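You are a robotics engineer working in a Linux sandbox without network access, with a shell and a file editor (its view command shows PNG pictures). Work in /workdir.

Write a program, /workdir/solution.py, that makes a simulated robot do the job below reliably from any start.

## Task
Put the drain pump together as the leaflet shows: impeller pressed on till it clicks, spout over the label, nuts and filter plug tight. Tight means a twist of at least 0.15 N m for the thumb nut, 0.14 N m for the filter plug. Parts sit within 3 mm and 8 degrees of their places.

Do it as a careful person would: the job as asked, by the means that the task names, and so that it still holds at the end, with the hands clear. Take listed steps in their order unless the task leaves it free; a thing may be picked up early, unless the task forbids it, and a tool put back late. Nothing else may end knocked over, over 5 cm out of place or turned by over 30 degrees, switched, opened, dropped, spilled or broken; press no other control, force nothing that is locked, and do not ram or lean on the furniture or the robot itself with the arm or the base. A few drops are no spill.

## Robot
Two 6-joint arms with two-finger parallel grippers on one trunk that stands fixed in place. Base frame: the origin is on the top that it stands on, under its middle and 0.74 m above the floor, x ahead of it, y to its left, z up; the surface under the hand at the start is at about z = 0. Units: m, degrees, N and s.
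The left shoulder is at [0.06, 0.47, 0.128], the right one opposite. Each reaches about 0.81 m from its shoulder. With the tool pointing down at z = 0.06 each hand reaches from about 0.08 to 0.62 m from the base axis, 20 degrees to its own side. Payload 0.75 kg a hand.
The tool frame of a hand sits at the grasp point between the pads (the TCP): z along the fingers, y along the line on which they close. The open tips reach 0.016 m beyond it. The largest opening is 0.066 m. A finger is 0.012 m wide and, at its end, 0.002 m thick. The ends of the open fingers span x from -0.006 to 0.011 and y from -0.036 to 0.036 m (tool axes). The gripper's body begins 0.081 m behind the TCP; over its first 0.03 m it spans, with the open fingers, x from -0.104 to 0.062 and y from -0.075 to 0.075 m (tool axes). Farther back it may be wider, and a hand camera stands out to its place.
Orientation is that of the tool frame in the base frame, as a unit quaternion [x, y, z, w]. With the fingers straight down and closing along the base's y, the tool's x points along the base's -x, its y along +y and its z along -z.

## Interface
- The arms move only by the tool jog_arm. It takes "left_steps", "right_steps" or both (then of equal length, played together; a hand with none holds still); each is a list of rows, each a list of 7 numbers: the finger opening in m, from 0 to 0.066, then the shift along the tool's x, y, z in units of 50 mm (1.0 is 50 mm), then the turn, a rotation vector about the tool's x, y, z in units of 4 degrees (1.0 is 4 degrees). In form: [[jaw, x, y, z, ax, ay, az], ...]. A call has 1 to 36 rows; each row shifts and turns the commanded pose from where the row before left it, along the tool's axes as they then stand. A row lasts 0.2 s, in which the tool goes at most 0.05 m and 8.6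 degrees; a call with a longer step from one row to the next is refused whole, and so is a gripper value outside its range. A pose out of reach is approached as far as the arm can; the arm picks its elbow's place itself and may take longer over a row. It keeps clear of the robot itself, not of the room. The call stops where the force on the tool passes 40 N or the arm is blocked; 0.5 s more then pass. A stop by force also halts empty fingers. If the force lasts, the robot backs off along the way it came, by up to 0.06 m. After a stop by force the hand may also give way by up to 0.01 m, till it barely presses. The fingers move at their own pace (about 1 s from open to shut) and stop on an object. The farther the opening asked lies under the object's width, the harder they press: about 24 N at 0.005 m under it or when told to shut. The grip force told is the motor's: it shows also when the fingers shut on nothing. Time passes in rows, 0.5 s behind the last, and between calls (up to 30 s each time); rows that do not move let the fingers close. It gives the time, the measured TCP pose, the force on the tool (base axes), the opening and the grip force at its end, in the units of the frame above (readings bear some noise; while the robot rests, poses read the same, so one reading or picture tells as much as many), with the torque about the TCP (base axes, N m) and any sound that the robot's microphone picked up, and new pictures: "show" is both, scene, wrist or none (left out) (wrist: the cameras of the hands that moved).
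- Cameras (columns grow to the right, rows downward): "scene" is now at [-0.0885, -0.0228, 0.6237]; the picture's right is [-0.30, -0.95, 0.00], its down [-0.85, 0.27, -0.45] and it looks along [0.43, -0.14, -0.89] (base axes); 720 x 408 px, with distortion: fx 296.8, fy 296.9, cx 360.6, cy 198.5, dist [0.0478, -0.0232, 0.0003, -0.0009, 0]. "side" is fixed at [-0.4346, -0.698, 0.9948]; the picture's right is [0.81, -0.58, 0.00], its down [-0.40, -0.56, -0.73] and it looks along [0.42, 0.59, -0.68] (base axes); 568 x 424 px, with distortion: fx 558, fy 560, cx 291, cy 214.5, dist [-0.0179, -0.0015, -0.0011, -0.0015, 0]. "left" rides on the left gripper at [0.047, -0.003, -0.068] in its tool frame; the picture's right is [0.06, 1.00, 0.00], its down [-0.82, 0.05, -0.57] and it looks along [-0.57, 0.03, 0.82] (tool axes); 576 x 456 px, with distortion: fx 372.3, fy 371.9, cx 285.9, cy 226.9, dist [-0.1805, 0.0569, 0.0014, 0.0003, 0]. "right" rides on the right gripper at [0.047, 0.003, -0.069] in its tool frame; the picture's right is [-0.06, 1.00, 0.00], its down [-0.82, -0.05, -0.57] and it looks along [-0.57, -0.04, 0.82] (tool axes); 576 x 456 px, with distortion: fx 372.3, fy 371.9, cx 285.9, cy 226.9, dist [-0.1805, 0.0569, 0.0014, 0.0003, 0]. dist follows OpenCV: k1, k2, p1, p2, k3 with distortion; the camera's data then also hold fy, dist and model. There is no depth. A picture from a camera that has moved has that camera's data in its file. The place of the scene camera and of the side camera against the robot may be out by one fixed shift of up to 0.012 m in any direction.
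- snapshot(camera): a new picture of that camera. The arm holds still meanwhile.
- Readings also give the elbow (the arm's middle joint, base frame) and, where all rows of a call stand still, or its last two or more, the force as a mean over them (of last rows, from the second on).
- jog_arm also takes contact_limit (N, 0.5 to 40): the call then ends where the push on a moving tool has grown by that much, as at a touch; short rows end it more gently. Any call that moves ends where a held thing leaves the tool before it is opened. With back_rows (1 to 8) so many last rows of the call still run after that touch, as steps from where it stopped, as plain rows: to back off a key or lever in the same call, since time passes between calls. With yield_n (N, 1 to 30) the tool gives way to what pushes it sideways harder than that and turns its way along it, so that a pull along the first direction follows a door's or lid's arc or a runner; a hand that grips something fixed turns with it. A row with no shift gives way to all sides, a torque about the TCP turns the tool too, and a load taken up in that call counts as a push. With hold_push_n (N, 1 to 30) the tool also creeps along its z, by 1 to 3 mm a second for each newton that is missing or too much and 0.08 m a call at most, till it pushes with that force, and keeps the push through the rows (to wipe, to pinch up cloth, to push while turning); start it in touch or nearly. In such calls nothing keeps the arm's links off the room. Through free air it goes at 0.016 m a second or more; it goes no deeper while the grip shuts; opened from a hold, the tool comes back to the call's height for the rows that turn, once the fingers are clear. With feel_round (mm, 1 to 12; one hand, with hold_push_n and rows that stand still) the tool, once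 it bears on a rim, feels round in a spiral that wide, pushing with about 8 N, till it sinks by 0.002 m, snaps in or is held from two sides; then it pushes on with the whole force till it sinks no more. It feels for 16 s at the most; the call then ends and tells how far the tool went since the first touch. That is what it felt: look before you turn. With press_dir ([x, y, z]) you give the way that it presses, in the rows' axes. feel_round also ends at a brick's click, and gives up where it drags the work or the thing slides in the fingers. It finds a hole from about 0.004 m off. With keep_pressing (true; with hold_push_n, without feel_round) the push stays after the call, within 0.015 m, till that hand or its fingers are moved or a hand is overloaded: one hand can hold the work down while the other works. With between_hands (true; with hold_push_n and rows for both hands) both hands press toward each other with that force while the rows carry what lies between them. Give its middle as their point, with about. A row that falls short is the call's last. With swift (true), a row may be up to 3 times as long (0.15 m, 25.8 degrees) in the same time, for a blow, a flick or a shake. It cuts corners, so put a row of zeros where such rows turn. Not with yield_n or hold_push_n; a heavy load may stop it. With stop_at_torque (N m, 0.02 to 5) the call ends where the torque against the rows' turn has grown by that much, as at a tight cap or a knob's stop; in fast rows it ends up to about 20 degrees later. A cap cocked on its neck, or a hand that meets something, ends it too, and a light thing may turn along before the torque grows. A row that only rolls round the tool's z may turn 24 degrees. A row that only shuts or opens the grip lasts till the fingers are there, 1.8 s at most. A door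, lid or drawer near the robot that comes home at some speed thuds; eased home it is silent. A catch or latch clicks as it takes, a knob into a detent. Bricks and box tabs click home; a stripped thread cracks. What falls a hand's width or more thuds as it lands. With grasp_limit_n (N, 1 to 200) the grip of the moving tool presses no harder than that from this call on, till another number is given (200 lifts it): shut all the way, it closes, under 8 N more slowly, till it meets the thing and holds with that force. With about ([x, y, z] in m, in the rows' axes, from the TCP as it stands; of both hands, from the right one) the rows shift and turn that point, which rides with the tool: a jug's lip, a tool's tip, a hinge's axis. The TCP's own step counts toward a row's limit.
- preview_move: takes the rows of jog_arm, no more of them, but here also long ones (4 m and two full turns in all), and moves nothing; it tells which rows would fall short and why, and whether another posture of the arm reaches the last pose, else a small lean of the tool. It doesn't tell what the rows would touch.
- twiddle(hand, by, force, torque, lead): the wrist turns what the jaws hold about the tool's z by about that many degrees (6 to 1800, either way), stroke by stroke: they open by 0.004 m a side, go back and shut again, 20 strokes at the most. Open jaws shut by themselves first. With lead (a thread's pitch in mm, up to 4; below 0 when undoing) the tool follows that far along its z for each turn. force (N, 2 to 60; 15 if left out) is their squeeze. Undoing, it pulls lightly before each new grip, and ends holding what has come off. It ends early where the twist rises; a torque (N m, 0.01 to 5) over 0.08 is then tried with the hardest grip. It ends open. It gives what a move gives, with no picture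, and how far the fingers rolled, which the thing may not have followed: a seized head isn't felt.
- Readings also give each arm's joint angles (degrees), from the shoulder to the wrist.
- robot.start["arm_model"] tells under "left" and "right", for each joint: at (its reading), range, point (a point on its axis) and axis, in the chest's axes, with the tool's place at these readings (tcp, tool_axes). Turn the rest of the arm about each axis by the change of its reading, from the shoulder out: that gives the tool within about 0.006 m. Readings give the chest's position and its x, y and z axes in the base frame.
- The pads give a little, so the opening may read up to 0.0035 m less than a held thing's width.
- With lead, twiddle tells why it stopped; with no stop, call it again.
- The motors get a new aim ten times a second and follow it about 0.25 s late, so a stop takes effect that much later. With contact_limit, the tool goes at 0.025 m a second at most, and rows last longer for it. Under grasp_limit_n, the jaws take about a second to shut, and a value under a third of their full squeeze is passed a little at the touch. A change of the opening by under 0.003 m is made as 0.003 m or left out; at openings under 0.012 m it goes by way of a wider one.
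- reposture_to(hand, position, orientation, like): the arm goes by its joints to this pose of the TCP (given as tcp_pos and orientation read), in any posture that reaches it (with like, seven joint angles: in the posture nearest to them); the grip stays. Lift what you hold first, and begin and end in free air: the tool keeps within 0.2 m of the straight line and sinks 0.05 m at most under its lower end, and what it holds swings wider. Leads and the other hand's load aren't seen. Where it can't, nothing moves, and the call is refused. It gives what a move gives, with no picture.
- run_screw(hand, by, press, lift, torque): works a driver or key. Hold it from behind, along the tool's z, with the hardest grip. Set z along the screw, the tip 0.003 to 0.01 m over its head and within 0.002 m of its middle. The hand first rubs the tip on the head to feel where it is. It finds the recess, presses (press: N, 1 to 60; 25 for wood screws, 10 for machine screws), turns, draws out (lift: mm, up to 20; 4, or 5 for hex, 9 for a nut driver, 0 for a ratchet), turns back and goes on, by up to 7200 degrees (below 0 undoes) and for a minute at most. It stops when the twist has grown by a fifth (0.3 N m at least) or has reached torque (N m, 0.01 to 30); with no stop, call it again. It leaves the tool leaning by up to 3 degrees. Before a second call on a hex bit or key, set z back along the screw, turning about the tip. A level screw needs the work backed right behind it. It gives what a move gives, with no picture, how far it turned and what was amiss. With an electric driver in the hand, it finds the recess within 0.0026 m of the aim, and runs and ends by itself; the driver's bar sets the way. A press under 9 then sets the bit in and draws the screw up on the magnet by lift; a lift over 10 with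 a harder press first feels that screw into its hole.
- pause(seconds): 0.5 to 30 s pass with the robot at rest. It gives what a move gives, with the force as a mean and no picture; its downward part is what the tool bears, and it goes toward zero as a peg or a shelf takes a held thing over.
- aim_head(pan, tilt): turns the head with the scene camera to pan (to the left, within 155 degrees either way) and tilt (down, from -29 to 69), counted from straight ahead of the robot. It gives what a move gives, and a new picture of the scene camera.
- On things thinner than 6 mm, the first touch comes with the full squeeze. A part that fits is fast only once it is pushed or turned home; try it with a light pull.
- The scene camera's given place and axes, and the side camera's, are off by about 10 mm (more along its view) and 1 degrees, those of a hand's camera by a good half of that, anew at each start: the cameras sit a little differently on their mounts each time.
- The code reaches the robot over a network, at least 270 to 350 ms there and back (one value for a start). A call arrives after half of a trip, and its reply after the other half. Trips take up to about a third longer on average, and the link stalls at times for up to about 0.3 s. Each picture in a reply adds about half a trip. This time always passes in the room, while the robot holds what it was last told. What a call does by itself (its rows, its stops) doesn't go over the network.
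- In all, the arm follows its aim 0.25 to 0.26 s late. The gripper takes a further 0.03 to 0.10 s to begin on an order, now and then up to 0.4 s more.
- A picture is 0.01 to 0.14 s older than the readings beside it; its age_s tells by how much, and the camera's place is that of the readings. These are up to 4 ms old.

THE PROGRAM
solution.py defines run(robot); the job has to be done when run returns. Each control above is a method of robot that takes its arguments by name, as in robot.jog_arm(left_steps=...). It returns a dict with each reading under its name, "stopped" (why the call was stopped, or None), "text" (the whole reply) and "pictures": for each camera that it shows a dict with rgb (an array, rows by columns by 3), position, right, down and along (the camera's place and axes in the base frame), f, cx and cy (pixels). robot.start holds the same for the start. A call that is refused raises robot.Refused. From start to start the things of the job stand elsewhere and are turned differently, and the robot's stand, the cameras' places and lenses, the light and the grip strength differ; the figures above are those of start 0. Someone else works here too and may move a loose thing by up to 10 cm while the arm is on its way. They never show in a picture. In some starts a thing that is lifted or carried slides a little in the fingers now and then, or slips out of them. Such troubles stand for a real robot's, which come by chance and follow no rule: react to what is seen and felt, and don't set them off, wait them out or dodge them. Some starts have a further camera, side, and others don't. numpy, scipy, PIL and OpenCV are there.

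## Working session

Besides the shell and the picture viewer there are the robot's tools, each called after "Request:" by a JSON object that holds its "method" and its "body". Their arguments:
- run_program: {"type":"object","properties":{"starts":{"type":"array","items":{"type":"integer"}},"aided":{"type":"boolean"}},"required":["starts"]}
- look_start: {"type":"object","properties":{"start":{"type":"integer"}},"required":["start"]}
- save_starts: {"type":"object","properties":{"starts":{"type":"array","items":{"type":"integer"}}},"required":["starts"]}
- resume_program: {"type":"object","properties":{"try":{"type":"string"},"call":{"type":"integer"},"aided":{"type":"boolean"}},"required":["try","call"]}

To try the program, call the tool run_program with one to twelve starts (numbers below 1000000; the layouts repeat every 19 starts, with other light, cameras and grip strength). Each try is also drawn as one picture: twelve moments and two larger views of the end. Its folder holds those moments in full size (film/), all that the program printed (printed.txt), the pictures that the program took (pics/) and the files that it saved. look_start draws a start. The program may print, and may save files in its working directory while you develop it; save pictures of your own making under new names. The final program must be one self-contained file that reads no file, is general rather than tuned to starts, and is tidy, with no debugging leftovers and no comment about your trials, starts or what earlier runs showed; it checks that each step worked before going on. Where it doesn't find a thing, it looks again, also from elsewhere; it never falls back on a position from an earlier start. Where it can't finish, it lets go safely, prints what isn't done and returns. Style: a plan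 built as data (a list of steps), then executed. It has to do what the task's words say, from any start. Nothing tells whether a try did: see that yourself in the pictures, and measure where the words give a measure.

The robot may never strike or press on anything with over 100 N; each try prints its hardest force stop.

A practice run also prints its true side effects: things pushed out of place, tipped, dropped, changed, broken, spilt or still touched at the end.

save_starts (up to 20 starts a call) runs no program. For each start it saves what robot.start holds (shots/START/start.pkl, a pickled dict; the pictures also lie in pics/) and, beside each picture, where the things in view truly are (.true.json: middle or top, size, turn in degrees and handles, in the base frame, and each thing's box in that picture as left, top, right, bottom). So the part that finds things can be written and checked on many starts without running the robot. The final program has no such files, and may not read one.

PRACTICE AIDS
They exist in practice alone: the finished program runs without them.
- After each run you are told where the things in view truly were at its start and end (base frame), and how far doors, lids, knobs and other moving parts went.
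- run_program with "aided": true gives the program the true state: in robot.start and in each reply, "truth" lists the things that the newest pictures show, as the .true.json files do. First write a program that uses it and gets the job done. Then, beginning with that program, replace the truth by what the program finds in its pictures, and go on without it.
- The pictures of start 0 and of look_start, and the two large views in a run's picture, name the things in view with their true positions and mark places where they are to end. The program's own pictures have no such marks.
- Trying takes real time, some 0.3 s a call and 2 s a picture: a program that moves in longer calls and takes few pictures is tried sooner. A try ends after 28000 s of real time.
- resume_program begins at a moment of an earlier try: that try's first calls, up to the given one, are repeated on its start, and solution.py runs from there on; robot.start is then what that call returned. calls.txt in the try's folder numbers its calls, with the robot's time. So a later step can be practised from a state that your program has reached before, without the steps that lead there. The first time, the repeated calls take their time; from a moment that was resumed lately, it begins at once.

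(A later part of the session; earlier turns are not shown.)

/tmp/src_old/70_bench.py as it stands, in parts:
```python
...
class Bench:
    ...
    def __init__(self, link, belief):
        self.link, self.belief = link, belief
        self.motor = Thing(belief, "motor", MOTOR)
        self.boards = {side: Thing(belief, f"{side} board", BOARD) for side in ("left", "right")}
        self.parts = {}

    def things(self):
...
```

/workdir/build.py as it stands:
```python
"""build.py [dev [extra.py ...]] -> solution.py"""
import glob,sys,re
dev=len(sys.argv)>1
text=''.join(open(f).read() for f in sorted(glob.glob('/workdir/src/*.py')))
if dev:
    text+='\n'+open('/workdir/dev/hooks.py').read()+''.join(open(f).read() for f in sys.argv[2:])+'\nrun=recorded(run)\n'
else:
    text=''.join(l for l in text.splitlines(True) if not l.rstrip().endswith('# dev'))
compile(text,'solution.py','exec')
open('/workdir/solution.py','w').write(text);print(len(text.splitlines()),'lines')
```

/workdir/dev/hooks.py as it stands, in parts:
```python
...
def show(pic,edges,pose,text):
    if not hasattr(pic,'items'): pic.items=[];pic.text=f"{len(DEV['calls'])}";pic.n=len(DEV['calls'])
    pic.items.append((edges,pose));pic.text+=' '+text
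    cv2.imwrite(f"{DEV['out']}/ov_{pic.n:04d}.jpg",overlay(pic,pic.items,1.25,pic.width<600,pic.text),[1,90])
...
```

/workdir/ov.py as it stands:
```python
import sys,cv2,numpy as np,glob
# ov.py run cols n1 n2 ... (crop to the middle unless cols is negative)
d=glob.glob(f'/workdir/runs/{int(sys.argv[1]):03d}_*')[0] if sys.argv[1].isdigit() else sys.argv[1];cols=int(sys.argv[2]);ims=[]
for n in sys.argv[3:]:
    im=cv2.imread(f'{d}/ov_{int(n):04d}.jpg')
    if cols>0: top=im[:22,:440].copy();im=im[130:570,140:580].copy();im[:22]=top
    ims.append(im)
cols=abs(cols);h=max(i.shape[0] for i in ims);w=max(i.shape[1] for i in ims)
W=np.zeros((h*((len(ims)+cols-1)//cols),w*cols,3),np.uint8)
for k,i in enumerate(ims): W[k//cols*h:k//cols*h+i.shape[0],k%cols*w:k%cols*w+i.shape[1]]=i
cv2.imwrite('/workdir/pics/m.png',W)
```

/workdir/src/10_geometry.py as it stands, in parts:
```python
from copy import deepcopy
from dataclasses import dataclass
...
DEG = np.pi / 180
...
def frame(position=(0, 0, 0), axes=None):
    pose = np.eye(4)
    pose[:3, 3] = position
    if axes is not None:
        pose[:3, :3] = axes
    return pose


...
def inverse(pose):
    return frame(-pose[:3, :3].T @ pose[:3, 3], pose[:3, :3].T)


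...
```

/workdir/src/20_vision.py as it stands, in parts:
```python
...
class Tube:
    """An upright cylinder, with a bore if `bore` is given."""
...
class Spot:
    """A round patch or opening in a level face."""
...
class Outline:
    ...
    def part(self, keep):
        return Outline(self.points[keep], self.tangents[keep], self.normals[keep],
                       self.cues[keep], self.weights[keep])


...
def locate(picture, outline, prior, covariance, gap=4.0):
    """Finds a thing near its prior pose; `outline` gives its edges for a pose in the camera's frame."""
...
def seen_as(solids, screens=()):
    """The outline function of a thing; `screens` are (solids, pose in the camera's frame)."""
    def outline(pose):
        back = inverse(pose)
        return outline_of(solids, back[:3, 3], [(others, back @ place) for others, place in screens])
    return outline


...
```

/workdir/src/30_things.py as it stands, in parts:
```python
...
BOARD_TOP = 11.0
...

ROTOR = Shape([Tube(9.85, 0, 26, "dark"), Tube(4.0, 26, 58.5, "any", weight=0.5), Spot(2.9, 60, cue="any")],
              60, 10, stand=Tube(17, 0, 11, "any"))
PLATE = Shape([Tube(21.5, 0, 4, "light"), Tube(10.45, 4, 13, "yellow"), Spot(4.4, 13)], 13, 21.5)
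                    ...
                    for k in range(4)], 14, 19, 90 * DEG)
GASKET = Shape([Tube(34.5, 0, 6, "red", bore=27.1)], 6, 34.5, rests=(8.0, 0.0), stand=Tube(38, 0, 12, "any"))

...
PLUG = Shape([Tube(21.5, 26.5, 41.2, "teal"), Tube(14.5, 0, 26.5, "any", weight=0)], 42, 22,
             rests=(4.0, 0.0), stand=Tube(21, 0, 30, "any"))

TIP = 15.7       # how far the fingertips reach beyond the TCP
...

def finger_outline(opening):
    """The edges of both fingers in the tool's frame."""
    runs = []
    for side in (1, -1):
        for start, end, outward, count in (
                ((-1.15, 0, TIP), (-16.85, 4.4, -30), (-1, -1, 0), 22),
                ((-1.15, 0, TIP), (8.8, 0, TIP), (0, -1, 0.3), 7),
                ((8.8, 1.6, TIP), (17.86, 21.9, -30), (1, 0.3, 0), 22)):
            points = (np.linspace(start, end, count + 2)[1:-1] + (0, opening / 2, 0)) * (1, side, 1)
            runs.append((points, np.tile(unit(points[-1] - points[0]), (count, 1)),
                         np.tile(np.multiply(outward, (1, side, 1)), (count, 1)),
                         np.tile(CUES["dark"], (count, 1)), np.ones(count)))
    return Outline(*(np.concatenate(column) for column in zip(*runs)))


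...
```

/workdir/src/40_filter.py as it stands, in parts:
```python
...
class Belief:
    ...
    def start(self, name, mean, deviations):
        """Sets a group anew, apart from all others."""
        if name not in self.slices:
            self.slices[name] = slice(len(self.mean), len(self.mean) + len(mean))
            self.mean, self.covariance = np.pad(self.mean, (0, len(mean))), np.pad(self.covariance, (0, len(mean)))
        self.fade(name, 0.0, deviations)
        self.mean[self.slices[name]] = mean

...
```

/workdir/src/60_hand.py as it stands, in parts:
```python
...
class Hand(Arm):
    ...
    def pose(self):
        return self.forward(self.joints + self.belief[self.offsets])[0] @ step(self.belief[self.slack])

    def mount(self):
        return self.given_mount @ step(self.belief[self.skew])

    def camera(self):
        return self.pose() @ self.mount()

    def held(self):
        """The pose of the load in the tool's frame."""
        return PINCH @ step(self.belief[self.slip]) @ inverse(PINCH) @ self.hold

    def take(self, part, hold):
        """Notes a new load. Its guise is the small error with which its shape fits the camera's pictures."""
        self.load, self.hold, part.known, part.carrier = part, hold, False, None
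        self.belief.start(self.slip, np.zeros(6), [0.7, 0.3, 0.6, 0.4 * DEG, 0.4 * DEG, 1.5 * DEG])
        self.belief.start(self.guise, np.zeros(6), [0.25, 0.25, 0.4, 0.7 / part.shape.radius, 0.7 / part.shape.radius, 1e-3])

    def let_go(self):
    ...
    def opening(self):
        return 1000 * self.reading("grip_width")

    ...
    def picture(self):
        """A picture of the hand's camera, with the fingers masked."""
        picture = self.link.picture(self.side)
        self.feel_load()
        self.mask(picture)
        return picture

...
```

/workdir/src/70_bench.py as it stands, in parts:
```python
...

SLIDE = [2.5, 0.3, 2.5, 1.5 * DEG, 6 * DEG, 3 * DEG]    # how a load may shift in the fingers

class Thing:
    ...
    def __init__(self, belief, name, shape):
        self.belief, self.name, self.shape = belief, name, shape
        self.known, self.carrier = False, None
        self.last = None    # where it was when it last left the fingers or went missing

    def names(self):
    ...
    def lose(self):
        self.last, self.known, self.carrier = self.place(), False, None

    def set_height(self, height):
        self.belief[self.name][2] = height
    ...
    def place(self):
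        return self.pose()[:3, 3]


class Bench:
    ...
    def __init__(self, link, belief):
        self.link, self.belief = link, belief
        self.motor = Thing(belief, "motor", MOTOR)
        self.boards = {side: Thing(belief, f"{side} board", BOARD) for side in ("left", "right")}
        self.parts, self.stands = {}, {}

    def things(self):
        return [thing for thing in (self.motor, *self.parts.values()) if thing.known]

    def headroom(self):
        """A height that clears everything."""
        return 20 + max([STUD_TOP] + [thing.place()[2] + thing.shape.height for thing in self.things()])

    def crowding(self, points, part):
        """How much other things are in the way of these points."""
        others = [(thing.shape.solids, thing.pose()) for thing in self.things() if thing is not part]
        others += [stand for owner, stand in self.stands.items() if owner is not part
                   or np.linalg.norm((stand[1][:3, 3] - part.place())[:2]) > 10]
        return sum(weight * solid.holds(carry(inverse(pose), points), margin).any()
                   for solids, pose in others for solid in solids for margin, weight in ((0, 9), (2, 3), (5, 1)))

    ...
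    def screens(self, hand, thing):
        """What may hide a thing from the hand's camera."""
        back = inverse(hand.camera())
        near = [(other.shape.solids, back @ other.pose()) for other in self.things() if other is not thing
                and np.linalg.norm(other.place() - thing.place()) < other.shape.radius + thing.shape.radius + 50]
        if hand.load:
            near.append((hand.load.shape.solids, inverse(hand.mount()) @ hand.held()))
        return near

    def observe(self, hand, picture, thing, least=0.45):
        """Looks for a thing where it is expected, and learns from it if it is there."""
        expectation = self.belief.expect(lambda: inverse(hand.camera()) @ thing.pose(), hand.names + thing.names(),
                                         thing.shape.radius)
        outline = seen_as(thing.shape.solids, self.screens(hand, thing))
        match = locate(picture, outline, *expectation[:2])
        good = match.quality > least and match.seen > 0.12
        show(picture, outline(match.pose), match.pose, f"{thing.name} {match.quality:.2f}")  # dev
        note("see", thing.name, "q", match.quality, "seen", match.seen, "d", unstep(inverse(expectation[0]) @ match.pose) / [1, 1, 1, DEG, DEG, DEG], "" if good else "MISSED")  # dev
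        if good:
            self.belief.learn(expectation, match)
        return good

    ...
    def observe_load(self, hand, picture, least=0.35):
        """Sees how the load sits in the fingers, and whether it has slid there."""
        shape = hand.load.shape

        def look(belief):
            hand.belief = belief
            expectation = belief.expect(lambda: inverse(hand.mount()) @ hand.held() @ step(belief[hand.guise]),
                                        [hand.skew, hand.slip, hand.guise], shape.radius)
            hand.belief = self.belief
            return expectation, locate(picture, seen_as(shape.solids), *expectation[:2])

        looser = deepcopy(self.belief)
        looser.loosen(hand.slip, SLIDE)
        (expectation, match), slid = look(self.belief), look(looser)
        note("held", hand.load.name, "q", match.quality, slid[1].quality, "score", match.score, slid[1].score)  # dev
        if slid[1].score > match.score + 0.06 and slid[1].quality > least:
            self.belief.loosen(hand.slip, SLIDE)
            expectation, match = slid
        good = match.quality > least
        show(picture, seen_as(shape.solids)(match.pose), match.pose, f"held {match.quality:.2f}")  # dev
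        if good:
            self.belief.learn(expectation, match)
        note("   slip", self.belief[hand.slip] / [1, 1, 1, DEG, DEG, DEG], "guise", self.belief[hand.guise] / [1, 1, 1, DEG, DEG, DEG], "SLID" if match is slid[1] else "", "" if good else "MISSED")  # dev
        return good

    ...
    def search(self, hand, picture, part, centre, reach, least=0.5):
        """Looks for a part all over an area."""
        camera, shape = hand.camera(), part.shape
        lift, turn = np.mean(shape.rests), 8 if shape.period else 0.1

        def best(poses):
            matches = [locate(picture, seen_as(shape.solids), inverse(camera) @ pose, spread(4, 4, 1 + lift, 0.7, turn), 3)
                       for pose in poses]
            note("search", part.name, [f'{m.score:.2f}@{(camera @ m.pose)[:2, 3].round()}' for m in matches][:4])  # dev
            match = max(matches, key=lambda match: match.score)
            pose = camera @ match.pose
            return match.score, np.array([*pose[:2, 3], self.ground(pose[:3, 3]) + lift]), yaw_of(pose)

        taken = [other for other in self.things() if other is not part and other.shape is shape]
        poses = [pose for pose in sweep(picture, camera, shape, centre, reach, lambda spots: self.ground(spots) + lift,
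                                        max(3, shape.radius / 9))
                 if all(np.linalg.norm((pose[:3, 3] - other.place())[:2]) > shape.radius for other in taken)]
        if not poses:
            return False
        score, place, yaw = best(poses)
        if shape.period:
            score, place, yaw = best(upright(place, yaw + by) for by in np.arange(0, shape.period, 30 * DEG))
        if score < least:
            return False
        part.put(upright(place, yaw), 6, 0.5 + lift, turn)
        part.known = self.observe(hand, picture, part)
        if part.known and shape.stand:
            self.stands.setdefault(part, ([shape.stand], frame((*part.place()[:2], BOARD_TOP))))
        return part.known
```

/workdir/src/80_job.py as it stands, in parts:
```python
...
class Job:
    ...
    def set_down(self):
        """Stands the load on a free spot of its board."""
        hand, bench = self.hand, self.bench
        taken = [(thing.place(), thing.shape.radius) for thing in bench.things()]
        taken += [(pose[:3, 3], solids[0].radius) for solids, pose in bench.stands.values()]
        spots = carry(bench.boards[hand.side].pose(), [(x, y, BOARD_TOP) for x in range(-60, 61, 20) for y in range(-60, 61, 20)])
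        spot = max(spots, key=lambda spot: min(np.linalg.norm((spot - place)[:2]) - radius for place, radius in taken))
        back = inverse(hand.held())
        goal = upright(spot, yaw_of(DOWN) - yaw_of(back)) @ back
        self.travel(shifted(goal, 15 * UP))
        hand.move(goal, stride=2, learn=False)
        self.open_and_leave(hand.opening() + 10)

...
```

View /workdir/pics/m.png

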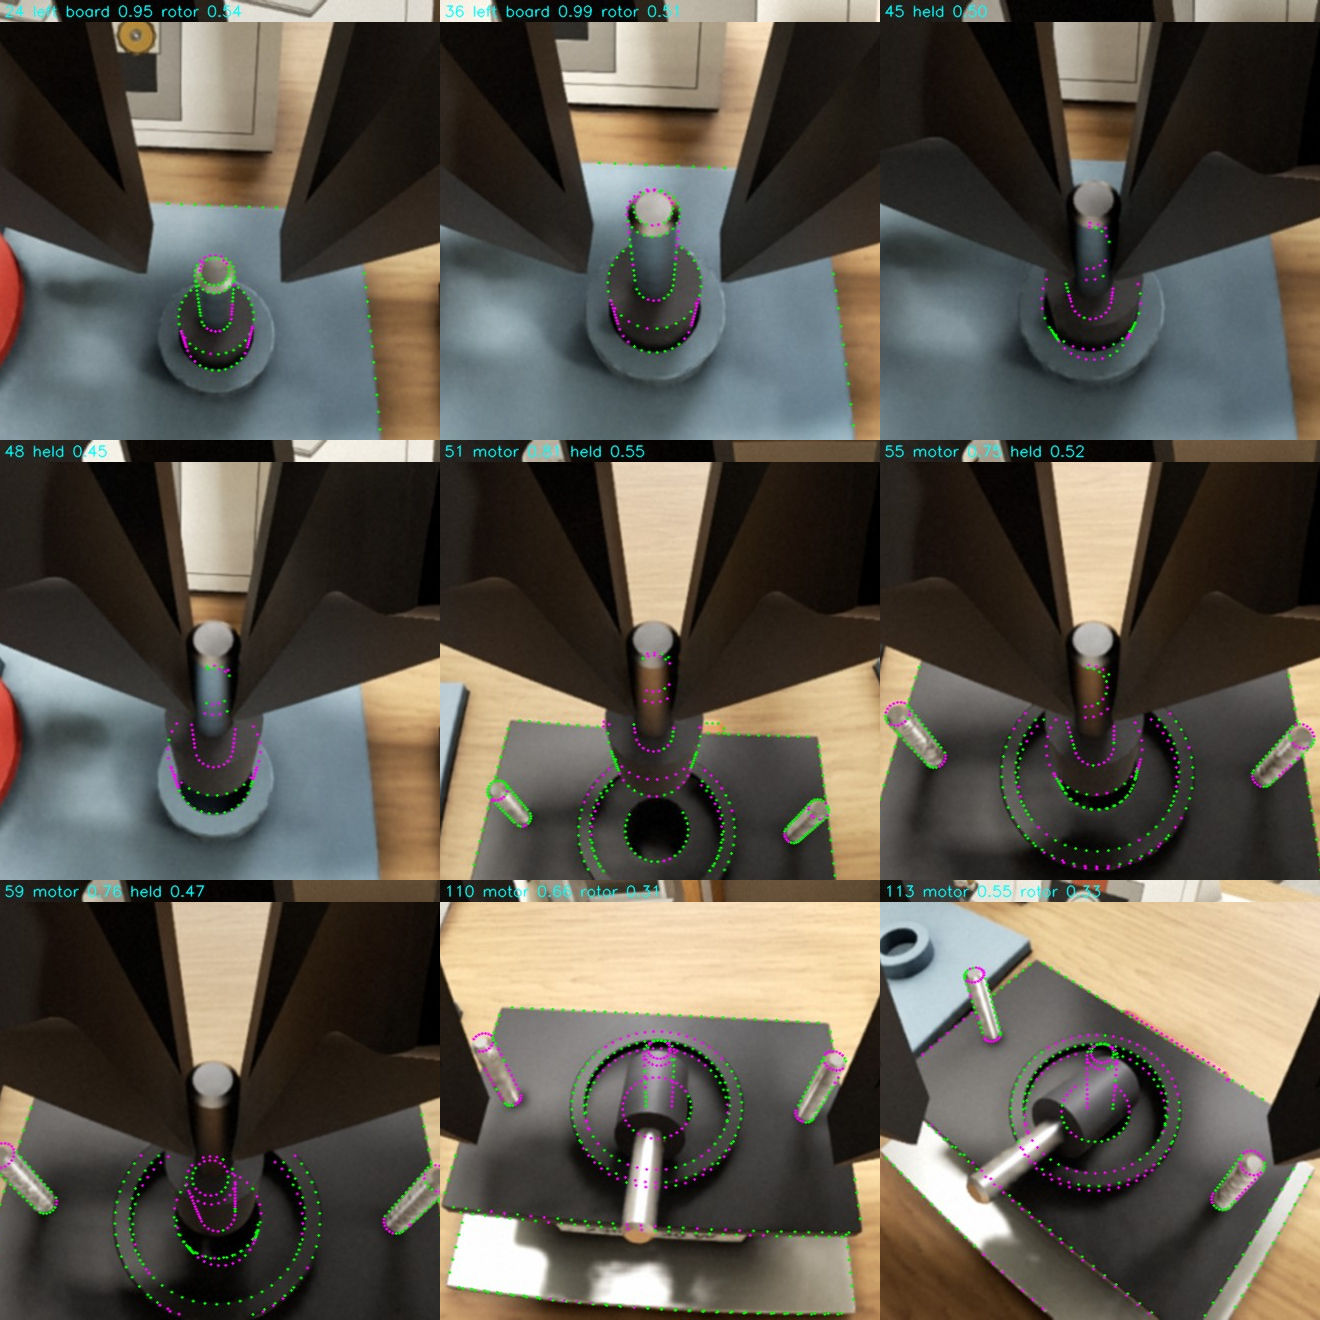

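```bash
cd /workdir && cat > dev/sub.py <<'EOF'
def sub(path,old,new,count=1):
    path='/workdir/'+path if not path.startswith('/') else path
    s=open(path).read();assert s.count(old)>=1,(path,old);open(path,'w').write(s.replace(old,new,count))
EOF
python3 - <<'EOF'
exec(open('/workdir/dev/sub.py').read())
p='src/30_things.py'
sub(p,'''Spot(2.9, 60, cue="any")],
''','''Spot(2.9, 60, cue="any", weight=3)],
''')
sub(p,'''stand=Tube(38, 0, 12, "any")''','''stand=Tube(38, 0, 6.5, "any")''')
sub(p,'''stand=Tube(21, 0, 30, "any")''','''stand=Tube(20, 0, 29, "any")''')
sub(p,'''def finger_outline(opening):''','''class Fingers:
    """Both fingers as a solid in the tool's frame."""

    def __init__(self, opening):
        self.opening = opening

    def holds(self, points, margin):
        x, y, up = points[..., 0], np.abs(points[..., 1]) - self.opening / 2, TIP - points[..., 2]
        return np.min([up, x + 1.15 + 0.35 * up, 8.8 + 0.2 * up - x, y - 0.1 * up, 1.6 + 0.44 * up - y], axis=0) > -margin


def finger_outline(opening):''')
p='src/60_hand.py'
sub(p,'''        self.belief.start(self.guise, np.zeros(6), [0.25, 0.25, 0.4, 0.7 / part.shape.radius, 0.7 / part.shape.radius, 1e-3])
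''','''        tilt = 0.7 / max(part.shape.radius, part.shape.height)
        self.belief.start(self.guise, np.zeros(6), [0.25, 0.25, 0.4, tilt, tilt, 1e-3])
''')
p='src/70_bench.py'
sub(p,'''SLIDE = [2.5, 0.3, 2.5, 1.5 * DEG, 6 * DEG, 3 * DEG]''','''SLIDE = [1.5, 0.3, 2.5, 1 * DEG, 4 * DEG, 3 * DEG]''')
sub(p,'''        if hand.load:
            near.append(''','''        near += [(solids, back @ pose) for solids, pose in self.stands.values()
                 if np.linalg.norm(pose[:3, 3] - thing.place()) < 60]
        if hand.load:
            near.append(''')
sub(p,'''        shape = hand.load.shape

''','''        shape, picture = hand.load.shape, copy(picture)
        picture.hidden = np.zeros_like(picture.hidden)
        outline = seen_as(shape.solids, self.screens(hand, hand.load))

''')
sub(p,'''locate(picture, seen_as(shape.solids), *expectation[:2])

        looser''','''locate(picture, outline, *expectation[:2])

        looser''')
sub(p,'''show(picture, seen_as(shape.solids)(match.pose), match.pose, f"held''','''show(picture, outline(match.pose), match.pose, f"held''')
sub(p,'''        back = inverse(hand.camera())
        near = [(other.shape.solids, back @ other.pose()) for other in self.things() if other is not thing
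                and np.linalg.norm(other.place() - thing.place()) < other.shape.radius + thing.shape.radius + 50]
        near += [(solids, back @ pose) for solids, pose in self.stands.values()
                 if np.linalg.norm(pose[:3, 3] - thing.place()) < 60]
        if hand.load:
            near.append((hand.load.shape.solids, inverse(hand.mount()) @ hand.held()))
        return near
''','''        back, place = inverse(hand.camera()), (hand.pose() if thing is hand.load else thing.pose())[:3, 3]
        near = [(other.shape.solids, back @ other.pose()) for other in self.things() if other is not thing
                and np.linalg.norm(other.place() - place) < other.shape.radius + thing.shape.radius + 50]
        near += [(solids, back @ pose) for solids, pose in self.stands.values() if np.linalg.norm(pose[:3, 3] - place) < 70]
        if thing is hand.load:
            near.append(([Fingers(hand.opening())], inverse(hand.mount())))
        elif hand.load:
            near.append((hand.load.shape.solids, inverse(hand.mount()) @ hand.held()))
        return near
''')
sub(p,'''slid[1].score > match.score + 0.06''','''slid[1].score > match.score + 0.1''')
sub(p,'''        part.known = self.observe(hand, picture, part)
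        if part.known and shape.stand:
            self.stands.setdefault(part, ([shape.stand], frame((*part.place()[:2], BOARD_TOP))))
        return part.known''','''        new_stand = shape.stand and part not in self.stands
        if new_stand:
            self.stands[part] = [shape.stand], frame((*place[:2], BOARD_TOP))
        part.known = self.observe(hand, picture, part)
        if new_stand and not part.known:
            del self.stands[part]
        return part.known''')
sub('src/10_geometry.py','from copy import deepcopy','from copy import copy, deepcopy')
EOF
cat > dev/first.py <<'EOF'

PLAN=PLAN[:2]
EOF
python3 build.py dev dev/first.py
```

```text
1692 lines
```

```bash
cd /workdir && python3 - <<'EOF'
exec(open('/workdir/dev/sub.py').read())
p='src/70_bench.py'
sub(p,'''        new_stand = shape.stand and part not in self.stands
        if new_stand:
            self.stands[part] = [shape.stand], frame((*place[:2], BOARD_TOP))
        part.known = self.observe(hand, picture, part)
        if new_stand and not part.known:
            del self.stands[part]
''','''        part.known = self.observe(hand, picture, part)
''')
sub(p,'''        self.last = None    # where it was when it last left the fingers or went missing
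''','''        self.first = self.last = None    # where it was when it was first and last lost sight of
''')
sub(p,'''        self.last, self.known, self.carrier = self.place(), False, None
''','''        self.last, self.known, self.carrier = self.place(), False, None
        self.first = self.last if self.first is None else self.first
''')
sub(p,'''        self.parts, self.stands = {}, {}
''','''        self.parts = {}
''')
sub(p,'''    def headroom(self):''','''    def stands(self):
        """The stands on the boards, as solids and pose: they are where their parts were first found."""
        return [([part.shape.stand], frame((*(part.place() if part.first is None else part.first)[:2], BOARD_TOP)))
                for part in self.parts.values() if part.shape.stand and (part.known or part.first is not None)]

    def headroom(self):''')
sub(p,'''        others += [stand for owner, stand in self.stands.items() if owner is not part
                   or np.linalg.norm((stand[1][:3, 3] - part.place())[:2]) > 10]
''','''        others += [(solids, pose) for solids, pose in self.stands() if np.linalg.norm((pose[:3, 3] - part.place())[:2]) > 10]
''')
sub(p,'in self.stands.values() if np','in self.stands() if np')
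sub('src/80_job.py','bench.stands.values()','bench.stands()')
sub('src/60_hand.py','''        self.load, self.hold, part.known, part.carrier = part, hold, False, None
''','''        self.load, self.hold = part, hold
        part.lose()
''')
EOF
python3 build.py dev dev/first.py
```

```text
1693 lines
```

Request:
{"method": "run_program", "body": {"starts": [7,0,3,10,12,17], "aided": true}}

```text
start 7: the program ran to its end; ended at 184 s after 97 calls; force stops 0; side effects: none; picture: runs/027_start7/film.png
truly, at the start (base frame, m): pump motor middle [0.193, 0.0, 0.044], turned -96.0 degrees; rotor middle [0.23, 0.15, 0.041], turned -90.0 degrees; bearing plate middle [0.13, 0.26, 0.018], turned -90.0 degrees; shaft seal middle [0.13, 0.2, 0.016], turned -90.0 degrees; gasket ring middle [0.23, 0.245, 0.022], turned -90.0 degrees; pump housing middle [0.244, -0.261, 0.044], turned -86.0 degrees; impeller middle [0.13, 0.14, 0.018], turned -90.0 degrees; thumb nut middle [0.141, -0.248, 0.019], turned 4.0 degrees; thumb nut middle [0.145, -0.303, 0.019], turned 4.0 degrees; filter plug middle [0.141, -0.183, 0.036], turned 4.0 degrees; pump leaflet middle [0.407, 0.34, 0.133], turned -90.0 degrees; rotor board middle [0.18, 0.2, 0.012], turned -90.0 degrees; housing board middle [0.195, -0.235, 0.021], turned -86.0 degrees
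truly, at the end (base frame, m): pump motor middle [0.193, 0.0, 0.044], turned -96.0 degrees; rotor middle [0.194, 0.0, 0.056], turned -95.0 degrees; bearing plate middle [0.13, 0.26, 0.018], turned -90.0 degrees; shaft seal middle [0.13, 0.2, 0.016], turned -90.0 degrees; gasket ring middle [0.23, 0.245, 0.022], turned -90.0 degrees; pump housing middle [0.244, -0.261, 0.044], turned -86.0 degrees; impeller middle [0.13, 0.14, 0.018], turned -90.0 degrees; thumb nut middle [0.141, -0.248, 0.019], turned 4.0 degrees; thumb nut middle [0.145, -0.303, 0.019], turned 4.0 degrees; filter plug middle [0.141, -0.183, 0.036], turned 4.0 degrees; pump leaflet middle [0.407, 0.34, 0.133], turned -90.0 degrees; housing board middle [0.195, -0.235, 0.021], turned -86.0 degrees; rotor board middle [0.18, 0.2, 0.012], turned -90.0 degrees
The pump is put together.

start 0: the program ran to its end; ended at 132 s after 76 calls; force stops 0; side effects: none; picture: runs/027_start0/film.png
truly, at the start (base frame, m): pump motor middle [0.19, -0.032, 0.044], turned -101.0 degrees; rotor middle [0.23, 0.15, 0.041], turned -90.0 degrees; bearing plate middle [0.13, 0.26, 0.018], turned -90.0 degrees; shaft seal middle [0.13, 0.2, 0.016], turned -90.0 degrees; gasket ring middle [0.23, 0.245, 0.022], turned -90.0 degrees; pump housing middle [0.227, -0.27, 0.044], turned -90.0 degrees; impeller middle [0.13, 0.14, 0.018], turned -90.0 degrees; thumb nut middle [0.125, -0.25, 0.019], turned 0.0 degrees; thumb nut middle [0.125, -0.305, 0.019], turned 0.0 degrees; filter plug middle [0.13, -0.185, 0.036], turned 0.0 degrees; pump leaflet middle [0.403, 0.309, 0.133], turned -89.0 degrees; rotor board middle [0.18, 0.2, 0.012], turned -90.0 degrees; housing board middle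 [0.18, -0.24, 0.021], turned -90.0 degrees
truly, at the end (base frame, m): pump motor middle [0.19, -0.032, 0.044], turned -101.0 degrees; rotor middle [0.189, -0.032, 0.056], turned -100.0 degrees; bearing plate middle [0.13, 0.26, 0.018], turned -90.0 degrees; shaft seal middle [0.13, 0.2, 0.016], turned -90.0 degrees; gasket ring middle [0.23, 0.245, 0.022], turned -90.0 degrees; pump housing middle [0.227, -0.27, 0.044], turned -90.0 degrees; impeller middle [0.13, 0.14, 0.018], turned -90.0 degrees; thumb nut middle [0.125, -0.25, 0.019], turned 0.0 degrees; thumb nut middle [0.125, -0.305, 0.019], turned 0.0 degrees; filter plug middle [0.13, -0.185, 0.036], turned 0.0 degrees; pump leaflet middle [0.403, 0.309, 0.133], turned -89.0 degrees; housing board middle [0.18, -0.24, 0.021], turned -90.0 degrees; rotor board middle [0.18, 0.2, 0.012], turned -90.0 degrees
The pump is put together.

start 3: the program ran to its end; ended at 192 s after 111 calls; force stops 0; side effects: none; picture: runs/027_start3/film.png
truly, at the start (base frame, m): pump motor middle [0.241, 0.032, 0.044], turned -70.0 degrees; rotor middle [0.33, 0.2, 0.041], turned -90.0 degrees; bearing plate middle [0.23, 0.31, 0.018], turned -90.0 degrees; shaft seal middle [0.23, 0.25, 0.016], turned -90.0 degrees; gasket ring middle [0.33, 0.295, 0.022], turned -90.0 degrees; pump housing middle [0.339, -0.22, 0.044], turned -90.0 degrees; impeller middle [0.23, 0.19, 0.018], turned -90.0 degrees; thumb nut middle [0.237, -0.2, 0.019], turned 0.0 degrees; thumb nut middle [0.237, -0.255, 0.019], turned 0.0 degrees; filter plug middle [0.242, -0.135, 0.036], turned 0.0 degrees; pump leaflet middle [0.496, 0.403, 0.133], turned -90.0 degrees; rotor board middle [0.28, 0.25, 0.012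], turned -90.0 degrees; housing board middle [0.292, -0.19, 0.021], turned -90.0 degrees
truly, at the end (base frame, m): pump motor middle [0.241, 0.032, 0.044], turned -70.0 degrees; rotor middle [0.242, 0.032, 0.056], turned -70.0 degrees; bearing plate middle [0.23, 0.31, 0.018], turned -90.0 degrees; shaft seal middle [0.23, 0.25, 0.016], turned -90.0 degrees; gasket ring middle [0.33, 0.295, 0.022], turned -90.0 degrees; pump housing middle [0.339, -0.22, 0.044], turned -90.0 degrees; impeller middle [0.23, 0.19, 0.018], turned -90.0 degrees; thumb nut middle [0.237, -0.2, 0.019], turned 0.0 degrees; thumb nut middle [0.237, -0.255, 0.019], turned 0.0 degrees; filter plug middle [0.242, -0.135, 0.036], turned 0.0 degrees; rotor board middle [0.28, 0.25, 0.012], turned -90.0 degrees; housing board middle [0.292, -0.19, 0.021], turned -90.0 degrees; pump leaflet middle [0.496, 0.403, 0.133], turned -90.0 degrees
put the rotor in: the rotor is not where it was
put the rotor in: the rotor is not where it was
put the rotor in: the rotor is not where it was
put the rotor in: the rotor is not where it was
The pump is put together.

start 10: the program ran to its end; ended at 132 s after 76 calls; force stops 0; side effects: none; picture: runs/027_start10/film.png
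truly, at the start (base frame, m): pump motor middle [0.134, 0.02, 0.044], turned -107.0 degrees; rotor middle [0.18, 0.2, 0.041], turned -90.0 degrees; bearing plate middle [0.08, 0.31, 0.018], turned -90.0 degrees; shaft seal middle [0.08, 0.25, 0.016], turned -90.0 degrees; gasket ring middle [0.18, 0.295, 0.022], turned -90.0 degrees; pump housing middle [0.176, -0.219, 0.044], turned -92.0 degrees; impeller middle [0.08, 0.19, 0.018], turned -90.0 degrees; thumb nut middle [0.075, -0.195, 0.019], turned -2.0 degrees; thumb nut middle [0.073, -0.25, 0.019], turned -2.0 degrees; filter plug middle [0.082, -0.13, 0.036], turned -2.0 degrees; pump leaflet middle [0.381, 0.369, 0.133], turned -92.0 degrees; housing board middle [0.13, -0.187, 0.021], turned -92.0 degrees; rotor board middle [0.13, 0.25, 0.012], turned -90.0 degrees
truly, at the end (base frame, m): pump motor middle [0.134, 0.02, 0.044], turned -107.0 degrees; rotor middle [0.135, 0.02, 0.056], turned -107.0 degrees; bearing plate middle [0.08, 0.31, 0.018], turned -90.0 degrees; shaft seal middle [0.08, 0.25, 0.016], turned -90.0 degrees; gasket ring middle [0.18, 0.295, 0.022], turned -90.0 degrees; pump housing middle [0.176, -0.219, 0.044], turned -92.0 degrees; impeller middle [0.08, 0.19, 0.018], turned -90.0 degrees; thumb nut middle [0.075, -0.195, 0.019], turned -2.0 degrees; thumb nut middle [0.073, -0.25, 0.019], turned -2.0 degrees; filter plug middle [0.082, -0.13, 0.036], turned -2.0 degrees; pump leaflet middle [0.381, 0.369, 0.133], turned -92.0 degrees; rotor board middle [0.13, 0.25, 0.012], turned -90.0 degrees; housing board middle [0.13, -0.187, 0.021], turned -92.0 degrees
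The pump is put together.

start 12: the program ran to its end; ended at 130 s after 78 calls; force stops 0; side effects: none; picture: runs/027_start12/film.png
truly, at the start (base frame, m): pump motor middle [0.14, 0.038, 0.044], turned -71.0 degrees; rotor middle [0.18, 0.2, 0.041], turned -90.0 degrees; bearing plate middle [0.08, 0.31, 0.018], turned -90.0 degrees; shaft seal middle [0.08, 0.25, 0.016], turned -90.0 degrees; gasket ring middle [0.18, 0.295, 0.022], turned -90.0 degrees; pump housing middle [0.196, -0.212, 0.044], turned -88.0 degrees; impeller middle [0.08, 0.19, 0.018], turned -90.0 degrees; thumb nut middle [0.094, -0.196, 0.019], turned 2.0 degrees; thumb nut middle [0.096, -0.251, 0.019], turned 2.0 degrees; filter plug middle [0.096, -0.131, 0.036], turned 2.0 degrees; pump leaflet middle [0.366, 0.359, 0.133], turned -84.0 degrees; rotor board middle [0.13, 0.25, 0.012], turned -90.0 degrees; housing board middle [0.148, -0.184, 0.021], turned -88.0 degrees
truly, at the end (base frame, m): pump motor middle [0.14, 0.038, 0.044], turned -71.0 degrees; rotor middle [0.139, 0.039, 0.056], turned -71.0 degrees; bearing plate middle [0.08, 0.31, 0.018], turned -90.0 degrees; shaft seal middle [0.08, 0.25, 0.016], turned -90.0 degrees; gasket ring middle [0.18, 0.295, 0.022], turned -90.0 degrees; pump housing middle [0.196, -0.212, 0.044], turned -88.0 degrees; impeller middle [0.08, 0.19, 0.018], turned -90.0 degrees; thumb nut middle [0.094, -0.196, 0.019], turned 2.0 degrees; thumb nut middle [0.096, -0.251, 0.019], turned 2.0 degrees; filter plug middle [0.096, -0.131, 0.036], turned 2.0 degrees; pump leaflet middle [0.366, 0.359, 0.133], turned -84.0 degrees; rotor board middle [0.13, 0.25, 0.012], turned -90.0 degrees; housing board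 middle [0.148, -0.184, 0.021], turned -88.0 degrees
The pump is put together.

start 17: the program ran to its end; ended at 122 s after 70 calls; force stops 0; side effects: none; picture: runs/027_start17/film.png
truly, at the start (base frame, m): pump motor middle [0.226, 0.037, 0.044], turned -102.0 degrees; rotor middle [0.33, 0.2, 0.041], turned -90.0 degrees; bearing plate middle [0.23, 0.31, 0.018], turned -90.0 degrees; shaft seal middle [0.23, 0.25, 0.016], turned -90.0 degrees; gasket ring middle [0.33, 0.295, 0.022], turned -90.0 degrees; pump housing middle [0.33, -0.213, 0.044], turned -92.0 degrees; impeller middle [0.23, 0.19, 0.018], turned -90.0 degrees; thumb nut middle [0.229, -0.19, 0.019], turned -2.0 degrees; thumb nut middle [0.227, -0.245, 0.019], turned -2.0 degrees; filter plug middle [0.236, -0.125, 0.036], turned -2.0 degrees; housing board middle [0.284, -0.182, 0.021], turned -92.0 degrees; rotor board middle [0.28, 0.25, 0.012], turned -90.0 degrees; pump leaflet middle [0.504, 0.401, 0.133], turned -89.0 degrees
truly, at the end (base frame, m): pump motor middle [0.226, 0.037, 0.044], turned -102.0 degrees; rotor middle [0.227, 0.037, 0.056], turned -101.0 degrees; bearing plate middle [0.23, 0.31, 0.018], turned -90.0 degrees; shaft seal middle [0.23, 0.25, 0.016], turned -90.0 degrees; gasket ring middle [0.33, 0.295, 0.022], turned -90.0 degrees; pump housing middle [0.33, -0.213, 0.044], turned -92.0 degrees; impeller middle [0.23, 0.19, 0.018], turned -90.0 degrees; thumb nut middle [0.229, -0.19, 0.019], turned -2.0 degrees; thumb nut middle [0.227, -0.245, 0.019], turned -2.0 degrees; filter plug middle [0.236, -0.125, 0.036], turned -2.0 degrees; rotor board middle [0.28, 0.25, 0.012], turned -90.0 degrees; housing board middle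 [0.284, -0.182, 0.021], turned -92.0 degrees; pump leaflet middle [0.504, 0.401, 0.133], turned -89.0 degrees
The pump is put together.
```

```bash
cd /workdir && for s in 7 0 3 10 12 17; do echo "== $s"; grep -E "rotor q|search rotor|placed|enter|TROUBLE" runs/027_start$s/log.txt | sed -E 's/ seen.*d \[[^]]*\]//; s/search rotor/S/; s/see rotor q/o/; s/held rotor q/h/; s/score.*//; s/TROUBLE.*/T/; s/tilt.*//; s/@\[[^]]*\]//g' | tr '\n' ' ' ; echo; done; sed -i 's/^d=glob.*$/d=glob.glob(f"\/workdir\/runs\/{sys.argv[1]}" if "_" in sys.argv[1] else f"\/workdir\/runs\/{int(sys.argv[1]):03d}_*")[0];cols=int(sys.argv[2]);ims=[]/' ov.py; ls runs/027_start3/ov*|tr '\n' ' '|sed 's/runs.027_start3.ov_//g'
```

```text
== 7
[18] S ['0.57', '0.41', '0.45', '0.23'] [18] o 0.45 MISSED [21] S ['0.36', '0.41', '0.38', '0.22'] [24] S ['0.18', '0.20', '0.26', '0.28'] [27] S ['0.36', '0.33', '0.22', '0.15'] [30] S ['0.40', '0.36', '0.42', '0.22'] [33] S ['0.61', '0.47', '0.35', '0.29'] [33] o 0.81  [36] o 0.61  [39] o 0.56  [43] o 0.57  [56] h 0.67 0.66  [59] h 0.63 0.61  [62] h 0.53 0.51  [66] h 0.55 0.70  [70] h 0.52 0.48  [83] h 0.62 0.75  [83] enter load [-4.54  0.09 51.67]  [91] o 0.76  [91] placed rotor [ 0.11 -0.01  0.58] 0.03 TRUE rel [1. 0.] z [26. 86.] yaw -95.0  
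== 0
[18] S ['0.60', '0.40', '0.29', '0.42'] [18] o 0.85  [21] o 0.58  [24] o 0.61  [32] o 0.64  [37] h 0.74 0.76  [40] h 0.65 0.65  [43] h 0.62 0.62  [47] h 0.56 0.53  [51] h 0.54 0.50  [62] h 0.67 0.56  [62] enter load [ 1.14 -0.24 50.5 ]  [70] o 0.83  [70] placed rotor [-0.29 -0.33 -1.52] -0.06 TRUE rel [-1.  0.] z [26. 86.] yaw -100.0  
== 3
[18] S ['0.61', '0.40', '0.38', '0.40'] [18] o 0.47  [21] o 0.40 MISSED [21] o 0.40 MISSED [21] o 0.40 MISSED [21] T [27] S ['0.62', '0.41', '0.36', '0.46'] [27] o 0.52  [30] o 0.32 MISSED [30] o 0.35 MISSED [30] o 0.39 MISSED [30] T [36] S ['0.40', '0.46', '0.34', '0.38'] [39] S ['0.67', '0.30', '0.34', '0.36'] [39] o 0.57  [42] o 0.42 MISSED [42] o 0.34 MISSED [42] o 0.41 MISSED [42] T [48] S ['0.61', '0.43', '0.35', '0.38'] [48] o 0.51  [51] o 0.37 MISSED [51] o 0.42 MISSED [51] o 0.37 MISSED [51] T [57] S ['0.65', '0.40', '0.45', '0.45'] [57] o 0.87  [60] o 0.65  [63] o 0.62  [67] o 0.67  [74] h 0.77 0.77  [77] h 0.67 0.67  [80] h 0.63 0.69  [84] h 0.61 0.72  [88] h 0.52 0.64  [97] h 0.64 0.70  [97] enter load [-1.39 -1.07 49.68]  [105] o 0.78  [105] placed rotor [ 0.09 -0.17  0.3 ] 0.61 TRUE rel [1. 0.] z [26. 86.] yaw -70.0  
== 10
[18] S ['0.62', '0.55', '0.41', '0.48'] [18] o 0.90  [21] o 0.64  [24] o 0.60  [34] o 0.60  [43] h 0.74 0.75  [46] h 0.62 0.63  [49] h 0.62 0.62  [53] h 0.59 0.76  [57] h 0.57 0.65  [62] h 0.67 0.70  [62] enter load [-0.72  0.31 48.65]  [70] o 0.83  [70] placed rotor [ 0.18  0.26 -0.09] 0.69 TRUE rel [1. 0.] z [26. 86.] yaw -107.0  
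== 12
[18] S ['0.59', '0.44', '0.44', '0.40'] [18] o 0.87  [21] o 0.49  [24] o 0.56  [28] o 0.64  [33] h 0.78 0.73  [36] h 0.65 0.74  [39] h 0.62 0.66  [43] h 0.61 0.67  [51] h 0.60 0.61  [64] h 0.72 0.73  [64] enter load [ 0.47  0.51 50.42]  [72] o 0.81  [72] placed rotor [-0.41  0.33 -0.09] -1.69 TRUE rel [-1.  1.] z [26. 86.] yaw -71.0  
== 17
[18] S ['0.58', '0.38', '0.33', '0.36'] [18] o 0.88  [21] o 0.65  [24] o 0.62  [28] o 0.66  [35] h 0.80 0.70  [38] h 0.65 0.66  [41] h 0.61 0.64  [45] h 0.59 0.73  [49] h 0.62 0.60  [56] h 0.66 0.68  [56] enter load [-0.59  0.19 47.97]  [64] o 0.95  [64] placed rotor [ 0.28 -0.18 -0.19] 0.09 TRUE rel [1. 0.] z [26. 86.] yaw -101.0  
0009.jpg 0012.jpg 0015.jpg 0018.jpg 0021.jpg 0027.jpg 0030.jpg 0036.jpg 0039.jpg 0042.jpg 0048.jpg 0051.jpg 0057.jpg 0060.jpg 0063.jpg 0067.jpg 0074.jpg 0077.jpg 0080.jpg 0084.jpg 0088.jpg 0097.jpg 0105.jpg 
```

```bash
cd /workdir && python3 - <<'EOF'
import cv2,numpy as np
def crop(run,n,c=None,s=110):
    im=cv2.imread(f'/workdir/runs/{run}/ov_{n:04d}.jpg');x,y=c or (360,360)
    out=cv2.resize(im[max(y-s,0):y+s,x-s:x+s],(420,420),interpolation=cv2.INTER_CUBIC);out[:22]=im[:22,:420];return out
A=[crop('027_start3',18,(450,230)),crop('027_start3',21),crop('027_start3',57,(450,230)),crop('027_start7',18,(450,230)),crop('027_start7',66),crop('027_start7',83)]
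cv2.imwrite('/workdir/pics/m.png',np.vstack([np.hstack(A[:3]),np.hstack(A[3:])]))
EOF
grep -E "rotor|slip" runs/027_start7/log.txt | cut -c1-170 | sed -n '1,3p;9,40p'; grep -E "rotor|board" runs/027_start3/log.txt | cut -c1-170 | head -12
```

```text
[18] search rotor ['0.57@[236. 148.]', '0.41@[120. 153.]', '0.45@[132. 205.]', '0.23@[133. 249.]']
[18] see rotor q 0.45 seen 1.00 d [-12.71   3.46   6.59   0.58   0.27  -0.36] MISSED
[21] search rotor ['0.36@[228. 154.]', '0.41@[135. 210.]', '0.38@[243. 244.]', '0.22@[226. 261.]']
[33] pick rotor [236.22 149.44  10.96] yaw -0.28 TRUE rel [ 37. 150.] z [11. 71.] yaw -90.0 tilt 0
[36] see rotor q 0.61 seen 1.00 d [-1.51  0.27 -1.08  0.   -0.97 -0.08] 
[39] see rotor q 0.56 seen 1.00 d [-0.27  0.05  0.53  0.36 -1.1  -0.04] 
[43] see rotor q 0.57 seen 1.00 d [ 0.5  -0.29 -1.43  0.01 -1.22 -0.02] 
[56] held rotor q 0.67 0.66 score 0.67 0.65
[56]    slip [-0.04 -0.05  0.13  0.1  -0.27  0.02] guise [ 0.   -0.04 -0.06 -0.09 -0.74  0.  ]  
[59] held rotor q 0.63 0.61 score 0.63 0.60
[59]    slip [ 0.08 -0.02  0.12  0.05 -0.3   0.03] guise [-0.01 -0.02 -0.05 -0.07 -0.9  -0.  ]  
[62] held rotor q 0.53 0.51 score 0.52 0.49
[62]    slip [ 0.06 -0.    0.25  0.03 -0.31  0.03] guise [-0.01 -0.   -0.11 -0.07 -0.91 -0.  ]  
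[66] held rotor q 0.55 0.70 score 0.55 0.70
[66]    slip [ 1.06 -0.12  0.67  0.69  2.38  0.07] guise [-0.01 -0.01 -0.1  -0.05 -0.92 -0.  ] SLID 
[70] held rotor q 0.52 0.48 score 0.52 0.47
[70]    slip [ 1.11 -0.13  0.65  0.69  2.46  0.11] guise [-0.01 -0.01 -0.12 -0.05 -0.91 -0.  ]  
[83] held rotor q 0.62 0.75 score 0.62 0.75
[83]    slip [ 2.58 -0.18  0.12  0.76  6.06  0.04] guise [-0.01 -0.01 -0.12 -0.04 -0.92  0.  ] SLID 
[91] see rotor q 0.76 seen 1.00 d [ 0.01 -0.02  0.83  0.05 -0.22  0.  ] 
[91] placed rotor [ 0.11 -0.01  0.58] 0.03 TRUE rel [1. 0.] z [26. 86.] yaw -95.0 tilt 0
[18] see left board q 0.93 seen 0.91 d [-13.7   17.98   1.26   0.09  -0.13   0.07] 
[18] search rotor ['0.61@[328. 192.]', '0.40@[214. 196.]', '0.38@[305. 201.]', '0.40@[224. 244.]']
[18] see rotor q 0.47 seen 1.00 d [-4.24  0.38 -3.25 -1.56 -1.12 -0.2 ] 
[18] pick rotor [323.39 194.02  10.95] yaw -0.54 TRUE rel [ 89. 168.] z [11. 71.] yaw -90.0 tilt 0
[21] see left board q 0.96 seen 0.34 d [ 0.05  0.36  0.11  0.06  0.01 -0.02] 
[21] see rotor q 0.40 seen 1.00 d [-0.03 -0.5  -2.61  0.24 -1.41 -0.07] MISSED
[21] see rotor q 0.40 seen 1.00 d [-5.34  0.49  4.84  0.93 -0.15 -0.05] MISSED
[21] see rotor q 0.40 seen 1.00 d [-1.82  2.29 -3.05  2.07 -0.37 -0.03] MISSED
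[21] TROUBLE put the rotor in the rotor is not where it was
[27] see left board q 0.93 seen 0.92 d [-0.19  0.    0.2   0.05 -0.1  -0.02] 
[27] search rotor ['0.62@[330. 193.]', '0.41@[219. 247.]', '0.36@[303. 204.]', '0.46@[227. 301.]']
[27] see rotor q 0.52 seen 1.00 d [-5.39  2.03 -1.63  0.6  -1.55 -0.1 ] 
```

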